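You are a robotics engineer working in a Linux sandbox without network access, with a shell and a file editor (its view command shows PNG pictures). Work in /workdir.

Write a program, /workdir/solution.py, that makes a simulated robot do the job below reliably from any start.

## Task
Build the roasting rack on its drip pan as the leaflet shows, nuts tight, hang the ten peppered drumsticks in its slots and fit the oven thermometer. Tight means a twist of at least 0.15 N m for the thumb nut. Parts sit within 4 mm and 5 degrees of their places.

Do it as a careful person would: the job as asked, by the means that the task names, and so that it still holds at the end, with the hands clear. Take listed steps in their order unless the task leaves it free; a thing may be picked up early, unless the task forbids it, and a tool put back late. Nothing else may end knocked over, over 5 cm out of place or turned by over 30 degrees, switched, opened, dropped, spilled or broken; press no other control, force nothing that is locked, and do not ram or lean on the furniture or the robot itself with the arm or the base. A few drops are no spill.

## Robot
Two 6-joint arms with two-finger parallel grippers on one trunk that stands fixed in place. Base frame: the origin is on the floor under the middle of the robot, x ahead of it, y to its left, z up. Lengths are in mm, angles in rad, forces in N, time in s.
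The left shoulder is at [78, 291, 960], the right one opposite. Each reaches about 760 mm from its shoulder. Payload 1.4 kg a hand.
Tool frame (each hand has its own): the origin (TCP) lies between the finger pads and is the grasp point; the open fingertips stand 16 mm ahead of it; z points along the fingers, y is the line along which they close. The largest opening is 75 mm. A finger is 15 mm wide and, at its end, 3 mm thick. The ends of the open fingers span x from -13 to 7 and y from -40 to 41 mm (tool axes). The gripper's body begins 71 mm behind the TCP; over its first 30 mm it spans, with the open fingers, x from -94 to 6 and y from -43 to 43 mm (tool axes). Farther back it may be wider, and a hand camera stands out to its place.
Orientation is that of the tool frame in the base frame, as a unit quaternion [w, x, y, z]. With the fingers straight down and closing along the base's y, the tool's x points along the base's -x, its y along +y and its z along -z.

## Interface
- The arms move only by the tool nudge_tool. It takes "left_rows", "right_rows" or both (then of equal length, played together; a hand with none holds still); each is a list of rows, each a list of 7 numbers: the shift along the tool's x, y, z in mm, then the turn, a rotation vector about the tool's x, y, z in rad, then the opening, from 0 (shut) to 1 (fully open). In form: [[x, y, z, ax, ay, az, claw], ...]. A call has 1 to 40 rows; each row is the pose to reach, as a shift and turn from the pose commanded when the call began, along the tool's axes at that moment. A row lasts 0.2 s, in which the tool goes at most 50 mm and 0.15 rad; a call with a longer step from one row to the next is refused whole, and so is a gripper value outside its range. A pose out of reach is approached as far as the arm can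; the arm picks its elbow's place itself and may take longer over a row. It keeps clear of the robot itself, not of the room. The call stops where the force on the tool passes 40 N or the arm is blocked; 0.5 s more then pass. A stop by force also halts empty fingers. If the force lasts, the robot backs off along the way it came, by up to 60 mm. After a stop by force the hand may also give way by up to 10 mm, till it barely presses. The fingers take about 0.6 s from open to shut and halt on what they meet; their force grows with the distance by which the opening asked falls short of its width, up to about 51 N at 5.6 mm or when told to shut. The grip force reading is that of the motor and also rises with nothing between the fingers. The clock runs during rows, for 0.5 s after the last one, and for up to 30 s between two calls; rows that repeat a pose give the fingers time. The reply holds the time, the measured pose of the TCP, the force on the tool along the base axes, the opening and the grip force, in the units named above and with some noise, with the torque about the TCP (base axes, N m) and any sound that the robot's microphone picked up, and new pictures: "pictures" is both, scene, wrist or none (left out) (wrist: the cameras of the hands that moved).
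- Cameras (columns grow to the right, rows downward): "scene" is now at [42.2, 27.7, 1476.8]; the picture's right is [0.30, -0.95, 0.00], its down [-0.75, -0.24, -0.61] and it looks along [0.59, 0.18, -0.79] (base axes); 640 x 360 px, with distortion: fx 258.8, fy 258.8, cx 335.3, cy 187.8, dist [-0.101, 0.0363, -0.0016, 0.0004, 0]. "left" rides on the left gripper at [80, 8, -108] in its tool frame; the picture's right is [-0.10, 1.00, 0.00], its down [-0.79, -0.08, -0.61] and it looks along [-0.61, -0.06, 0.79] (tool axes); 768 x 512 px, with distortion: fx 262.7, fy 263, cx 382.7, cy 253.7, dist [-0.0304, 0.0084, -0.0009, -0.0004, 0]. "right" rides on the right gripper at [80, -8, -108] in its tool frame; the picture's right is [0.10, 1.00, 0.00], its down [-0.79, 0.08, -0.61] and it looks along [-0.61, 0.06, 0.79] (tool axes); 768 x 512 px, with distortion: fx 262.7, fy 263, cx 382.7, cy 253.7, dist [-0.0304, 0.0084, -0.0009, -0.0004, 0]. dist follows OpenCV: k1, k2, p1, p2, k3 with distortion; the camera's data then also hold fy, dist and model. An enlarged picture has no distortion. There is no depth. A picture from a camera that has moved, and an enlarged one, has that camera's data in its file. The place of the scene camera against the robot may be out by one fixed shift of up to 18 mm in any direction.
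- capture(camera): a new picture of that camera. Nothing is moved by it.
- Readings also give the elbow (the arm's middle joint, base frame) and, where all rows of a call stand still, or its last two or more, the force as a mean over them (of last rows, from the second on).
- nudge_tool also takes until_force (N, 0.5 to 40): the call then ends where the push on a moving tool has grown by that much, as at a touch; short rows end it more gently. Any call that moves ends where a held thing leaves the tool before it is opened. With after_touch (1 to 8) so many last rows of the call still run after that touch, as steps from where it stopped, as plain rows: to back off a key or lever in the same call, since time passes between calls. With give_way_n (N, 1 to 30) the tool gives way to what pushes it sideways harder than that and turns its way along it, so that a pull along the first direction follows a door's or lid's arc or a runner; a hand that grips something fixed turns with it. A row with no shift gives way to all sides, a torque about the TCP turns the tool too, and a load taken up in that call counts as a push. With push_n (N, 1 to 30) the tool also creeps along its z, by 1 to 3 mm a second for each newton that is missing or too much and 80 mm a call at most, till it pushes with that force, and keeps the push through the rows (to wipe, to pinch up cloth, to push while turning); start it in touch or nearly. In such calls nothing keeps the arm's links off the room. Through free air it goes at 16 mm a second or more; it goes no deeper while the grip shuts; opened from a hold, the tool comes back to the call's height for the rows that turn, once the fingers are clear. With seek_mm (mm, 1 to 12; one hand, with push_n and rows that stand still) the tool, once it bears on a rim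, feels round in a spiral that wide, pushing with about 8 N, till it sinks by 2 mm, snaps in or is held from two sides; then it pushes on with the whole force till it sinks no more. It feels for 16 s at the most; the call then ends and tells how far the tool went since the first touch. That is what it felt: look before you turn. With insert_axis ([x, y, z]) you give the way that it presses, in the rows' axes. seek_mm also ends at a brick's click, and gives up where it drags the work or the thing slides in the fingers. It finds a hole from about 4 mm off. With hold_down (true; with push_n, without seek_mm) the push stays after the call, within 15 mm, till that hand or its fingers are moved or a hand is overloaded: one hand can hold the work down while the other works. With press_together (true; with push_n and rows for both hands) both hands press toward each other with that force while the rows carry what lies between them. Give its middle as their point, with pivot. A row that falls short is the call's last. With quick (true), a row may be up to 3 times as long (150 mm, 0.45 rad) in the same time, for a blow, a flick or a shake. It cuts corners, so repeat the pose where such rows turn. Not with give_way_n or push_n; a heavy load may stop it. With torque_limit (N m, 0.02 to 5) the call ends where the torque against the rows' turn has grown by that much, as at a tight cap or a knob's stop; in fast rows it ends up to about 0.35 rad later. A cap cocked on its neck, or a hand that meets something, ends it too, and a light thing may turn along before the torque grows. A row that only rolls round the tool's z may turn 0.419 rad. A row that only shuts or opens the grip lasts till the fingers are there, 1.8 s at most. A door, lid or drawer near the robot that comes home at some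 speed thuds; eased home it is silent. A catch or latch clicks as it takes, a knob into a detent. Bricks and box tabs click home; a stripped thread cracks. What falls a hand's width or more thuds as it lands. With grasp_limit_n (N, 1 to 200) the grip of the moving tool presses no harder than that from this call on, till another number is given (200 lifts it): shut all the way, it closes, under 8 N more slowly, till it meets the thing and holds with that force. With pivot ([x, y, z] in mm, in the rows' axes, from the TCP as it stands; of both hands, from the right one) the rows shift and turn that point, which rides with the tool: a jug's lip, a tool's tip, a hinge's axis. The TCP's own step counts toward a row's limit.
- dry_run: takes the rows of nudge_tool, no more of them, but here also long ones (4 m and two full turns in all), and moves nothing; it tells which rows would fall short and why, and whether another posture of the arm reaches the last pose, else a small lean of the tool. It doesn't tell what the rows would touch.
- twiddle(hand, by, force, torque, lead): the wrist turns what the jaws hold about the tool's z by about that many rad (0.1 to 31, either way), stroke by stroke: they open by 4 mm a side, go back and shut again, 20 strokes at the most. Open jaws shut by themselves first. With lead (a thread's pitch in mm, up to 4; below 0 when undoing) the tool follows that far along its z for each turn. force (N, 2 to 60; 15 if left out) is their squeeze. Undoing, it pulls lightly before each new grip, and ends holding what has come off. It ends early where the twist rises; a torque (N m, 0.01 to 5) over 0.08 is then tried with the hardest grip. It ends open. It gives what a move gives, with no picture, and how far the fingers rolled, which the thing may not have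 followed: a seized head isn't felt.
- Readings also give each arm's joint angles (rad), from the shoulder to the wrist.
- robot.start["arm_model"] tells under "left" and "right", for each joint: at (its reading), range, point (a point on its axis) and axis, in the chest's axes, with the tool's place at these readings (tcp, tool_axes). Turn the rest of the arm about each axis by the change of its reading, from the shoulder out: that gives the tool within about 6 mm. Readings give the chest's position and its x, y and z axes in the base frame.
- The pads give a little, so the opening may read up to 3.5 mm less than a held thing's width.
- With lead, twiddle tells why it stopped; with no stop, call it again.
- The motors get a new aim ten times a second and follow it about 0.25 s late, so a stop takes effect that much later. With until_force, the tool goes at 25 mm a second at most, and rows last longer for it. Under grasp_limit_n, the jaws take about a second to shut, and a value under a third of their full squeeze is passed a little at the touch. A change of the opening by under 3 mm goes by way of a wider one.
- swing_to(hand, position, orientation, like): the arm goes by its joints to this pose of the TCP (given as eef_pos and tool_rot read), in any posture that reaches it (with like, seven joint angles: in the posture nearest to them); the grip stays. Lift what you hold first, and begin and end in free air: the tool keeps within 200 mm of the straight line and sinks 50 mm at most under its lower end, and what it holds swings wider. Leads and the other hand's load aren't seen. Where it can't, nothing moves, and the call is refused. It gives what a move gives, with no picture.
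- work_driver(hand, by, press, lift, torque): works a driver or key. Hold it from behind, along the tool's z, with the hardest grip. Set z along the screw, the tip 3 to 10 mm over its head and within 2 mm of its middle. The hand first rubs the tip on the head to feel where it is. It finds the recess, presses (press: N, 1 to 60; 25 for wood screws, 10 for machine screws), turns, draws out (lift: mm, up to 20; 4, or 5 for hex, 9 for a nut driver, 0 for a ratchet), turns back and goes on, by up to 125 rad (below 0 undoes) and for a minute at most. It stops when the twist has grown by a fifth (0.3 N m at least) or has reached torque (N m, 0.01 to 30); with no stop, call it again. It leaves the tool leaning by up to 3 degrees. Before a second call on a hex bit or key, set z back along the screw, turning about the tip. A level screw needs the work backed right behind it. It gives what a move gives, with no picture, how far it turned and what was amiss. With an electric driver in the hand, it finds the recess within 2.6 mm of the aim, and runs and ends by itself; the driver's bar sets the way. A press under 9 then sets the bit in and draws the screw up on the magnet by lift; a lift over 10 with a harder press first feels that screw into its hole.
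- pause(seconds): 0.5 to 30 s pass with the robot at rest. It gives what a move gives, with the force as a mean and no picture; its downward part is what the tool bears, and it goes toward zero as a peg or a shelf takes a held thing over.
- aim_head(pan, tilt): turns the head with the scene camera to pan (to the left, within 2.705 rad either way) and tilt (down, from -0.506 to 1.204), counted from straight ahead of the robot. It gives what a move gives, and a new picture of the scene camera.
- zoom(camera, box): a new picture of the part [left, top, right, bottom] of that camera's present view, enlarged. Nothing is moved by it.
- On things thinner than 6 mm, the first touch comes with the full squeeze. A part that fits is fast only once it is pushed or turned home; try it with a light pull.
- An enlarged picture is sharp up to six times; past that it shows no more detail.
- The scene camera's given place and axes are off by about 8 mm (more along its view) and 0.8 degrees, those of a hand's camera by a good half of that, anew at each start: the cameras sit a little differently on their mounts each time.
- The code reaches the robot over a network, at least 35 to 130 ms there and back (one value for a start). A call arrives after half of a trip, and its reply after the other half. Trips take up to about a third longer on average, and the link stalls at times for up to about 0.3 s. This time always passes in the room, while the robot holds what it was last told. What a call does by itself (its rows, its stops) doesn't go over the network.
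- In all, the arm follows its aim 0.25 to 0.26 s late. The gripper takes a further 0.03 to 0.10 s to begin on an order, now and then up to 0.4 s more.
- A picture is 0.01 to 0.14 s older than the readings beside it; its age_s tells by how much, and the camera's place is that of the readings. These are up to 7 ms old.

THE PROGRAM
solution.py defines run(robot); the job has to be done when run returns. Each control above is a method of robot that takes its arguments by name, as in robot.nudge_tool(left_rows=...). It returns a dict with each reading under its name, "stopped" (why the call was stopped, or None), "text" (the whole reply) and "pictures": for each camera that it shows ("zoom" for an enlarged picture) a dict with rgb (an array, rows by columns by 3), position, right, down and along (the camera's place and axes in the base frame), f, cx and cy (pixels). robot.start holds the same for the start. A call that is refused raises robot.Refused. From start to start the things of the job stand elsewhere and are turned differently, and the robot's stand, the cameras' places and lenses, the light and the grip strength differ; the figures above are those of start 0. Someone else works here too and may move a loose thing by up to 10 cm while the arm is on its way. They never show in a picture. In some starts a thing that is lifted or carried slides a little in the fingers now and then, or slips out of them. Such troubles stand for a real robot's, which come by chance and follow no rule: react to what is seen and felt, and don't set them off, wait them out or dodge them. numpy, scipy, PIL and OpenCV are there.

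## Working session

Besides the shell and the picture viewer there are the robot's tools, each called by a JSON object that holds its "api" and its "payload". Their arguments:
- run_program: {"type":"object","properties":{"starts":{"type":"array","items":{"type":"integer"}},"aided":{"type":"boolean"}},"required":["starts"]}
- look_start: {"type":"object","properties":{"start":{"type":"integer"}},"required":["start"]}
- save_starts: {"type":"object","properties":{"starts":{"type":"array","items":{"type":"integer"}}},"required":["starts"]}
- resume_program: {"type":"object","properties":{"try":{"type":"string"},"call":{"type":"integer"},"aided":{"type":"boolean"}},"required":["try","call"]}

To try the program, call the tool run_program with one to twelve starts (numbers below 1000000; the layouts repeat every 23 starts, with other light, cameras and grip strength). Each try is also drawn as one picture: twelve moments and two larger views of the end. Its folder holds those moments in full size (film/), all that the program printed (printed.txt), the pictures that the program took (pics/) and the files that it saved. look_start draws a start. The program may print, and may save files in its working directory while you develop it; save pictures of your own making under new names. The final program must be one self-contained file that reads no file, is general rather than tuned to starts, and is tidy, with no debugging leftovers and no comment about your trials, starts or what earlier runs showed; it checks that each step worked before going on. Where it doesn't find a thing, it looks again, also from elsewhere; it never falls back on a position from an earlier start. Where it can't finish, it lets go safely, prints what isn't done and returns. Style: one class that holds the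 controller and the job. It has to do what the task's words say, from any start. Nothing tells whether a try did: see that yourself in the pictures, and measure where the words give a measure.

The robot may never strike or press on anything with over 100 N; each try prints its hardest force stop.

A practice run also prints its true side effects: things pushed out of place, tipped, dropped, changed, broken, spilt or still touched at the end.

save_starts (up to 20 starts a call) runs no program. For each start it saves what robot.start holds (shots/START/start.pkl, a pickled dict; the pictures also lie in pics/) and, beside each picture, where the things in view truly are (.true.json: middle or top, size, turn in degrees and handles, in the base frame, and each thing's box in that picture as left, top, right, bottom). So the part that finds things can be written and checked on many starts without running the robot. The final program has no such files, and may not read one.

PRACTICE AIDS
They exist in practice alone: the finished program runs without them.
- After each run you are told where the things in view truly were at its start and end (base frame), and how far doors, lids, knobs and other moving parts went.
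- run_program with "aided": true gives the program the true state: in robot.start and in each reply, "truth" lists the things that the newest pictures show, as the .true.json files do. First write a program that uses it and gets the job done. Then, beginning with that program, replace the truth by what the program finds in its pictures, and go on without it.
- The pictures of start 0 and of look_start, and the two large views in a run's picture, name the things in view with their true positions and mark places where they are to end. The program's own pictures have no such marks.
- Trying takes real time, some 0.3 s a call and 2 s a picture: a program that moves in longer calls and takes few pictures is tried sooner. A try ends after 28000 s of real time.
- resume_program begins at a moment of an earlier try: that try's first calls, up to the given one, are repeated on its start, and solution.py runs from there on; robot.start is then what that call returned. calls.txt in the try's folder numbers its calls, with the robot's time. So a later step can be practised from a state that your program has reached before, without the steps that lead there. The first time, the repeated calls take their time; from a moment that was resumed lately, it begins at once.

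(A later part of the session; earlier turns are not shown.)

```bash
cd /workdir/src; wc -l *.py; cat a_geo.py b_vis.py
```

```text
   261 a_geo.py
   184 b_vis.py
   320 c_parts.py
   285 d_arm.py
   248 e_look.py
   203 f_find.py
   384 g_handle.py
   141 h_job.py
     4 z_run.py
  2030 total
"""Builds the drumstick roaster: legs, plate, thumb nuts, drumsticks and thermometer.

All places are kept in the site frame: its origin lies on the floor under the middle of the drip
pan, x runs along the pan away from the robot and z points up. Lengths are in mm, angles in rad.
Every hand picture is matched to the edges of the kit, which keeps a model of each arm's errors
up to date; moves are planned through that model against boxes that stand for the things around.
"""
from contextlib import suppress
from types import SimpleNamespace as Record

import cv2
import numpy as np
from scipy.sparse.csgraph import dijkstra
from scipy.spatial.transform import Rotation

DEG = np.pi / 180
UP = np.array([0., 0., 1.])
HANDS = ("left", "right")

# The arm: six joints, mirrored so that both arms share one set of equations.
MIRROR = {"left": -1, "right": 1}
SHOULDER = {"left": np.array([60., 300., 960.]), "right": np.array([60., -300., 960.])}
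JOINT_AXES = (2, 1, 1, 1, 0, 2)
JOINT_OFFSETS = np.array([[0, 0, 0], [20, 0, 0], [0, 0, 264], [-60, 0, 245], [0, 0, 74], [0, 0, 0.]])
TOOL_OFFSET = np.array([44, 0, 166.3])
FOREARM, FOREARM_BEND = np.hypot(60, 245), np.arctan2(60, 245)
JOINT_LOW = np.array([-2.583, -1.535, FOREARM_BEND + 0.2, -1.535, -1.535, -2.059])
JOINT_HIGH = np.array([2.583, 2.059, 3.054, 1.535, 1.535, 2.059])
LINK_MASSES = ((1, 1.47, (0, 0, 132)), (2, 0.98, (-30, 0, 122)), (3, 0.47, (0, 0, 37)),
               (4, 0.4, (0, 0, 20)), (5, 0.5, (5, 0, 85)))
FULL_OPENING, JAW_ROOM, REGRASP_COST = 75.0, 16.0, 1.5
CAMERA_AXIS = np.array([-0.61, 0, 0.79])

# The arm's errors, as (usual value, spread). Per joint, in degrees: offset, sag per N m, slack
# that gravity takes up, slack behind the motor, and a part that changes from pose to pose.
# Then the shift of the shoulder, and the shift and turn of the camera on its mount.
ERROR_PRIOR = np.hstack([
    np.array([[0, -0.7, 0.7, 0.7, 0, 0], [1.0, 0.8, 0.8, 2.5, 1.5, 2.5]]) * DEG,
    np.array([[0, 0.07, -0.05, 0.5, 1, 0], [0, 0.02, 0.15, 0.3, 1.5, 0]]) * DEG,
    np.array([[0, 0, 0, 0.12, 0.15, 0.6], [0, 0, 0, 0.1, 0.25, 0.5]]) * DEG,
    np.array([[-0.14, -0.07, -0.03, -0.03, -0.1, -0.07], [0.04, 0.04, 0.03, 0.03, 0.04, 0.04]]) * DEG,
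    np.array([[0, 0, 0, 0, 0, 0], [0.07, 0.06, 0.08, 0.12, 0.15, 0.2]]) * DEG,
    [[0, 0, 0], [14, 12, 7]],
    [[0, 0, 0], [4, 4, 4]],
    np.array([[0, 0, 0], [0.5, 0.5, 0.5]]) * DEG])
PASSING, SHOULDER_SHIFT, MOUNT = slice(24, 30), slice(30, 33), slice(33, 39)

# Postures for measuring them: degrees aside from the pan, reach, height, and the lean, roll and tilt of the hand.
VIEWPOINTS = np.array([[0, 330, 1010, 5, 0, 0], [25, 380, 990, 12, 55, 0], [-5, 330, 990, 5, -50, 0],
                       [15, 470, 985, 40, 10, 0], [30, 330, 980, 0, 20, 25], [0, 400, 985, 20, -10, -20]])
HEAD = np.array([20., 0, 1480])

# The kit.
TABLE_TOP, MAT_TOP, PAN_FLOOR, PAN_RIM, SOCKET_TOP = 740.0, 749.8, 754.0, 768.8, 779.1
MAT_HALF, PAN_HALF, PLATE_HALF = (170, 440), (166.5, 92.5), (158, 70)
CORNERS = np.array([[143., 45], [143, -45], [-143, 45], [-143, -45]])
HOLES = np.c_[CORNERS, np.zeros(4)]
LEG_HALF, LEG_LENGTH, STUD_LENGTH = 6.0, 150.0, 16.0
PLATE_THICKNESS, BOSS_RADIUS, BOSS_HEIGHT = 3.0, 12.0, 27.0
PLATE_TOP = PAN_FLOOR + LEG_LENGTH + PLATE_THICKNESS
SLOTS, SLOT_SEAT = np.array([108., 54, 0, -54, -108]), 44.5
KNUCKLE, STEM_LENGTH = 8.0, 68.0
THREAD_LENGTH, NUT_HEIGHT, NUT_OPENING = 6.3, 15.0, 39.0
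TABLE = (-210, -590), (350, 520)
MAT_COLOUR = np.array([1.61, 1, 0.96])

# Turning a nut: the radius on which a fingertip circles on it and its push, then the squeeze of the last strokes,
# and the twist, in N m over the arm's own friction, that they must meet.
FINGERTIP = np.array([6., 0, 15.3])
CRANK_RADIUS, CRANK_PUSH, STROKE_SQUEEZE, TIGHT_TWIST = 7.5, 8.0, 35, 0.24
# The ground is taken to lie a little lower than it does, so that fingertips may brush it.
BRUSH, ATTEMPTS = 3.5, 8


def frame(origin=(0, 0, 0), axes=np.eye(3)):
    """Pose matrices from origins and axes, of which either may be a stack."""
    origin, axes = np.asarray(origin, float), np.asarray(axes, float)
    pose = np.zeros(np.broadcast_shapes(origin.shape[:-1], axes.shape[:-2]) + (4, 4))
    pose[..., :3, :3], pose[..., :3, 3], pose[..., 3, 3] = axes, origin, 1
    return pose


def inverse(pose):
    return np.linalg.inv(pose)


def placed(pose, points):
    return np.asarray(points, float) @ np.swapaxes(pose[..., :3, :3], -1, -2) + pose[..., None, :3, 3]


def turn(vector):
    vector = np.array(vector, float)
    return Rotation.from_rotvec(vector.reshape(-1, 3)).as_matrix().reshape(vector.shape + (3,))


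def turn_of(axes):
    return Rotation.from_matrix(axes).as_rotvec()


def spin(axis, angle):
    """Turns about the x, y or z axis."""
    i, j = (axis + 1) % 3, (axis + 2) % 3
    axes = np.zeros(np.shape(angle) + (3, 3))
    axes[..., axis, axis] = 1
    axes[..., i, i] = axes[..., j, j] = np.cos(angle)
    axes[..., j, i], axes[..., i, j] = np.sin(angle), -np.sin(angle)
    return axes


def shifted(pose, shift):
    return frame(pose[..., :3, 3] + shift, pose[..., :3, :3])


def nudged(pose, change):
    """The pose shifted, and turned about its own origin, along the outer axes."""
    return frame(pose[:3, 3] + change[:3], turn(change[3:6]) @ pose[:3, :3])


def difference(goal, pose):
    return np.r_[goal[:3, 3] - pose[:3, 3], turn_of(goal[:3, :3] @ pose[:3, :3].T)]


def between(start, goal, count):
    change = difference(goal, start)
    return np.array([nudged(start, change * k / count) for k in range(1, count + 1)])


def pointing(heading, lean):
    """Tool axes with level jaws: the fingers point down, leant forward along the heading."""
    return spin(2, heading) @ spin(1, np.pi - np.asarray(lean))


def heading_of(tool):
    return np.arctan2(-tool[0, 1], tool[1, 1])


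def unit(vectors):
    return vectors / np.maximum(np.linalg.norm(vectors, axis=-1, keepdims=True), 1e-9)


def grid(*values):
    return [column.ravel() for column in np.meshgrid(*values, indexing="ij")]


def link_frames(joints):
    """The frames of the six links and the tool, from the shoulder."""
    frames, pose = [], np.eye(4)
    for k in range(6):
        pose = pose @ frame(JOINT_OFFSETS[k], spin(JOINT_AXES[k], joints[..., k]))
        frames.append(pose)
    return frames + [pose @ frame(TOOL_OFFSET)]


def joints_for(tool):
    """The joint angles for tool poses given from the shoulder; NaN where out of reach."""
    wrist = tool[..., :3, 3] - tool[..., :3, :3] @ TOOL_OFFSET
    swing = np.arctan2(wrist[..., 1], wrist[..., 0])
    axes = spin(2, -swing) @ tool[..., :3, :3]
    pitch = (np.arctan2(axes[..., 0, 2], axes[..., 2, 2]) + np.pi / 4) % (2 * np.pi) - np.pi / 4
    out = np.hypot(wrist[..., 0], wrist[..., 1]) - 20 - 74 * np.sin(pitch)
    height = wrist[..., 2] - 74 * np.cos(pitch)
    cosine = (out ** 2 + height ** 2 - 264 ** 2 - FOREARM ** 2) / (2 * 264 * FOREARM)
    bend = np.arccos(np.where(np.abs(cosine) <= 1, cosine, np.nan))
    upper = np.arctan2(out, height) - np.arctan2(FOREARM * np.sin(bend), 264 + FOREARM * cosine)
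    elbow = bend + FOREARM_BEND
    return np.stack([swing, upper, elbow, pitch - upper - elbow, -np.arcsin(np.clip(axes[..., 1, 2], -1, 1)),
                     np.arctan2(axes[..., 1, 0], axes[..., 1, 1])], -1)


def joint_margin(joints):
    return np.nan_to_num(np.minimum(joints - JOINT_LOW, JOINT_HIGH - joints).min(-1), nan=-1)


def gravity_torques(joints, load):
    frames = link_frames(joints)
    torques = np.zeros(joints.shape)
    for link, mass, centre in LINK_MASSES + ((6, load, (0, 0, 0)),):
        centre = placed(frames[link], [centre])[..., 0, :]
        for k in range(min(link, 5) + 1):
            moment = np.cross(centre - frames[k][..., :3, 3], -9.81e-3 * mass * UP)
            torques[..., k] += (moment * frames[k][..., :3, JOINT_AXES[k]]).sum(-1)
    return torques


def friction_play(torques):
    """How far each joint trails its command while it moves."""
    return np.array([3, 4.5, 6, 8, 8, 7]) * 1e-3 + np.abs(torques) * np.array([0, 0.9, 0.9, 1.5, 0, 0]) * 1e-3


def load_lead(joints, load):
    """How far a load pulls each joint from its command."""
    return (gravity_torques(joints, 0) - gravity_torques(joints, load)) / np.array([150, 150, 130, 80, 40, 40])


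def balls_along(start, end, radius, count):
    return np.c_[np.linspace(start, end, count), np.full(count, radius)]


def gripper_balls(hand, opening):
    """Balls (x, y, z, radius) that fill the hand, in the tool frame."""
    balls = []
    for z, thickness, back, count in ((14, 3.4, -5, 3), (8, 4, -10, 3), (2, 5, -16, 4), (-5, 7, -22, 4),
                                      (-13, 9, -29, 4), (-22, 13, -37, 4), (-33, 18, -50, 4), (-52, 32, -92, 4)):
        radius = thickness / 2
        for y in (-opening / 2 - radius, opening / 2 + radius):
            balls.append(balls_along((6 - radius, y, z), (back + radius, y, z), radius, count))
    balls += [balls_along((-80, y, -84), (-8, y, -84), 17, 4) for y in (-30, 0, 30)]
    balls += [balls_along((-44, 0, -112), (-44, 0, -166), 32, 3), balls_along((-4, 0, -120), (64, 0, -120), 9, 6),
              [[85, -8 * MIRROR[hand], -116, 17]]]
    return np.vstack(balls)


ARM_BALLS = ((2, balls_along((-55, 0, 30), (-60, 0, 245), 42, 5)),
             (3, np.array([[0, 0, 37, 38], [-58, 0, 74, 40], [-20, 0, 74, 36]])))


def box(pose, half, radius=0.0):
    """An obstacle: a box of these half sizes, swollen by a radius."""
    extent = np.abs(pose[:3, :3]) @ half + radius
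    return Record(into=inverse(pose), half=np.array(half, float), radius=radius, low=pose[:3, 3] - extent, high=pose[:3, 3] + extent)


def corners_of(low, high):
    return np.array(grid(*zip(low, high)), float).T


def block(low, high, pose=np.eye(4)):
    low, high = np.array(low, float), np.array(high, float)
    return box(pose @ frame((low + high) / 2), (high - low) / 2)


def robot_boxes(chest):
    """The trunk and the neck, from a pose midway between the shoulders."""
    return [box(chest @ frame((-60, 0, -260)), (150, 380, 270)), box(chest @ frame((-60, 0, 240)), (90, 60, 400))]


def distances(points, boxes, most=75.0):
    """From each point, of a list or a stack of lists, to the nearest box."""
    nearest = np.full(points.shape[:-1], most)
    lists = points.reshape(-1, *points.shape[-2:])
    low, high = lists.min(0, initial=1e4) - most, lists.max(0, initial=-1e4) + most
    for each in boxes:
        near = ((high > each.low) & (low < each.high)).all(1)
        if near.any():
            excess = np.abs(points[..., near, :] @ each.into[:3, :3].T + each.into[:3, 3]) - each.half
            outside, deepest = np.maximum(excess, 0), np.maximum(np.maximum(excess[..., 0], excess[..., 1]), excess[..., 2])
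            gap = np.sqrt(np.einsum("...i,...i", outside, outside)) + np.minimum(deepest, 0) - each.radius
            nearest[..., near] = np.minimum(nearest[..., near], gap)
    return nearest


def in_sight(eye, points, boxes):
    """Which points no box hides from the eye."""
    if not len(boxes):
        return np.ones(len(points), bool)
    into, reach = np.array([each.into for each in boxes]), np.array([[each.half + each.radius] for each in boxes])
    start = placed(into, [eye])
    span = placed(into, points) - start + 1e-9
    first, second = (-reach - start) / span, (reach - start) / span
    enter, leave = np.minimum(first, second).max(2), np.maximum(first, second).min(2)
    return ~((enter < leave) & (leave > 0) & (enter < 1 - 4 / np.linalg.norm(span, axis=2))).any(0)

# Edges are arrays of rows (x, y, z, and the edge's direction there).

def line_edges(start, end, count):
    start, end = np.array(start, float), np.array(end, float)
    along = (np.arange(count)[:, None] + 0.5) / count
    return np.hstack([start + (end - start) * along, np.tile((end - start) / np.linalg.norm(end - start), (count, 1))])


def polygon_edges(corners, z, step):
    corners = np.c_[corners, np.full(len(corners), z)]
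    return np.vstack([line_edges(a, b, max(1, round(np.linalg.norm(b - a) / step)))
                      for a, b in zip(corners, np.roll(corners, -1, 0))])


def arc_edges(centre, radius, angles):
    outward = np.c_[np.cos(angles), np.sin(angles), np.zeros(len(angles))]
    return np.hstack([centre + radius * outward, np.cross(UP, outward)])


def ring_edges(centre, radius, count):
    return arc_edges(centre, radius, np.arange(count) * 2 * np.pi / count)


def rectangle_edges(centre, half, step, rounding=0):
    """The anticlockwise outline of a level rectangle."""
    edges = []
    for k in range(4):
        a, b = half if k % 2 == 0 else half[::-1]
        side = [line_edges((a, rounding - b, 0), (a, b - rounding, 0), max(2, round(2 * (b - rounding) / step)))]
        if rounding:
            side.append(arc_edges((a - rounding, b - rounding, 0), rounding, np.array([15, 45, 75]) * DEG))
        edges.append(edges_at(frame(centre, spin(2, k * np.pi / 2)), np.vstack(side)))
    return np.vstack(edges)


def edges_at(pose, edges):
    return np.concatenate([placed(pose, edges[:, :3]), edges[:, 3:] @ np.swapaxes(pose[..., :3, :3], -1, -2)], -1)


def faces(eye, edges):
    """For an anticlockwise level outline: where the wall under it faces the eye."""
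    return ((eye - edges[:, :3]) * np.cross(edges[:, 3:], UP)).sum(1) > 0


def plate_outline(step):
    """The plate's top face, with its middle at the origin."""
    side = [(-158, -70)]
    for x in SLOTS[::-1]:
        side += [(x - 13.5, -70), (x - 9, -62), (x - 9, -34), (x + 9, -34), (x + 9, -62), (x + 13.5, -70)]
    side = np.array(side + [(158, -70)])
    return polygon_edges(np.vstack([side, -side]), 0, step)


def camera_pose(picture):
    axes = np.array([picture["right"], picture["down"], picture["along"]], float).T
    return frame(picture["position"], Rotation.from_matrix(axes).as_matrix())


def make_view(picture, pose, gains=1.0):
    """An undistorted picture with its camera, and a soft copy with these gains on its colours."""
    image, focal = np.ascontiguousarray(picture["rgb"]), picture["f"]
    centre = np.array([picture["cx"], picture["cy"]], float)
    if picture.get("dist") is not None:
        ideal = np.array([[focal, 0, centre[0]], [0, focal, centre[1]], [0, 0, 1]])
        lens = ideal.copy()
        lens[1, 1] = picture.get("fy", focal)
        image = cv2.undistort(image, lens, np.array(picture["dist"], float), None, ideal)
    return Record(image=image, soft=cv2.GaussianBlur(image * np.float32(gains), (0, 0), 0.8), focal=focal, centre=centre,
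                  pose=pose, scale=max(1, focal / 263) ** 0.7, mask=np.zeros(image.shape[:2], np.uint8))


def project(view, points):
    local = (points - view.pose[:3, 3]) @ view.pose[:3, :3]
    return view.centre + view.focal * local[..., :2] / np.maximum(local[..., 2:], 1e-3)


def sample(image, pixels):
    flat = np.clip(pixels, -9, 9999).reshape(-1, 2).astype(np.float32)
    rows = np.resize(flat, (len(flat) // 1000 + 1, 1000, 2))
    values = cv2.remap(image, rows, None, cv2.INTER_LINEAR, borderMode=cv2.BORDER_REPLICATE)
    return values.reshape((-1,) + image.shape[2:])[:len(flat)].reshape(pixels.shape[:-1] + image.shape[2:])


def in_view(view, pixels, border=3):
    height, width = view.image.shape[:2]
    inside = ((pixels > border) & (pixels < np.array([width, height]) - 1 - border)).all(-1)
    return inside if view.mask is None else inside & (sample(view.mask, pixels) == 0)


def project_edges(view, edges):
    """The pixels of edges, and unit normals that point to their right as seen in the picture."""
    pixels = project(view, edges[..., :3])
    along = project(view, edges[..., :3] + 0.3 * edges[..., 3:]) - pixels
    return pixels, unit(along)[..., ::-1] * [-1, 1]


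def thinned(view, edges):
    """The edges in view, without those that crowd together in the picture."""
    pixels = project(view, edges[:, :3])
    first = np.unique(pixels // 5, axis=0, return_index=True)[1]
    return edges[first[in_view(Record(image=view.image, mask=None), pixels[first], -40)]]


def match_edges(view, edges, reach):
    """For each edge, the strongest step in colour within reach of it."""
    reach = np.ceil(reach * view.scale)
    pixels, normals = project_edges(view, edges)
    seen = in_view(view, pixels, reach + 2)
    offsets = np.arange(-reach - 1, reach + 1.01, 0.5)
    across = pixels[:, None] + offsets[:, None] * normals[:, None]
    profile = sum(sample(view.soft, across + k * normals[:, None, ::-1] * [1, -1]) for k in (-1.5, 0, 1.5)) / 3
    steps, offsets = np.linalg.norm(profile[:, 2:] - profile[:, :-2], axis=2), offsets[1:-1]
    best = np.clip(np.argmax(steps * np.exp(-0.5 * (offsets / reach) ** 2), 1), 1, len(offsets) - 2)
    before, peak, after = (steps[np.arange(len(best)), best + k] for k in (-1, 0, 1))
    offset = offsets[best] + 0.5 * np.clip(0.5 * (before - after) / np.minimum(before - 2 * peak + after, -1e-6), -1, 1)
    return pixels + normals * offset[:, None], normals, seen, seen & (peak > 4) & (np.abs(offset) < reach - 0.5)


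def fit_edges(views, shape, spread, reaches=(6, 3, 2), start=None):
    """Finds the parameters at which shape(parameters, view) lies on the edges in the views.

    The spread is that of the parameters about zero, as deviations or as a covariance."""
    spread = np.asarray(spread, float)
    covariance = spread if spread.ndim == 2 else np.diag(spread ** 2)
    prior, probes = np.linalg.inv(covariance), np.diag(np.sqrt(np.diag(covariance)) * 1e-3)
    values = np.zeros(len(prior)) if start is None else np.array(start, float)
    for reach in reaches:
        matches = [match_edges(view, shape(values, view), reach) for view in views]

        def misses(at):
            return np.concatenate([((project(view, shape(at, view)[:, :3]) - pixels) * normals).sum(1)[found] / view.scale
                                   for view, (pixels, normals, _, found) in zip(views, matches)])

        miss = misses(values)
        slopes = np.array([(misses(values + probe) - miss) / probe.sum() for probe in probes]).T
        step = np.zeros(len(values))
        for width in np.geomspace(reach / 2, max(0.3, reach / 6), 6):
            weights = 1 / (1 + ((miss + slopes @ step) / width) ** 2) / (0.1 + len(miss) / 200)
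            information = slopes.T @ (slopes * weights[:, None])
            step = -np.linalg.solve(information + prior, slopes.T @ (weights * miss) + prior @ values)
        values = values + step
    hits = int((np.abs(miss + slopes @ step) < 0.9).sum())
    return Record(values=values, covariance=np.linalg.inv(information + prior), hits=hits,
                  share=hits / max(1, sum(match[2].sum() for match in matches)))


def redness(view):
    """A picture that is light on the mat, and dark on wood, which is more yellow, and on grey."""
    return 500 * np.clip(cv2.GaussianBlur(np.log(view.soft + 10) @ np.float32([1, -2, 1]), (0, 0), 1), 0.1, 0.3)[..., None]


def finger_edges(opening):
    """The outline of both fingers as the hand's camera sees it, in the tool frame."""
    edges = np.vstack([line_edges((6.3, 2.3, 15), (7, 7.4, -14.4), 10)[:-1], line_edges((7, 7.4, -14.4), (8.2, 23.5, -54.7), 12)[1:-3],
                       line_edges((7, 0.25, 14.8), (-5.6, -0.3, 16.2), 4), line_edges((-5.6, -0.3, 16.2), (-41, 1.2, -25), 14)[1:],
                       [[6.1, 1.8, 15.4, 0, 1, 0]]]) + [0, opening / 2, 0, 0, 0, 0]
    return np.vstack([edges, edges * [1, -1, 1, 1, -1, 1]])


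def edge_field(image, blur):
    """Where a picture has steps in colour, and their direction as a doubled angle."""
    down, across = np.gradient(image, axis=(0, 1))
    strength = (down ** 2 + across ** 2).sum(2) + 64
    field = np.dstack([(across ** 2 - down ** 2).sum(2) / strength, 2 * (across * down).sum(2) / strength])
    return cv2.GaussianBlur(field, (0, 0), blur)


def edge_scores(view, field, edges):
    """For stacks of edges: how much of each stack lies along steps in colour."""
    scores = []
    for part in np.array_split(edges, len(edges) // 2000 + 1):
        pixels, normals = project_edges(view, part)
        doubled = np.stack([normals[..., 0] ** 2 - normals[..., 1] ** 2, 2 * normals[..., 0] * normals[..., 1]], -1)
        scores.append(((sample(field, pixels) * doubled).sum(-1) * in_view(view, pixels)).mean(-1))
    return np.concatenate(scores)


def cover(mask, view, centres, radii):
    """Marks what these balls hide."""
    depths = (centres - view.pose[:3, 3]) @ view.pose[:3, 2]
    for pixel, radius in zip(project(view, centres[depths > 0]), (view.focal * radii / np.maximum(depths, 30))[depths > 0]):
        cv2.circle(mask, tuple(int(v) for v in np.clip(pixel, -5000, 5000)), int(radius), 255, -1)
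    return mask
```

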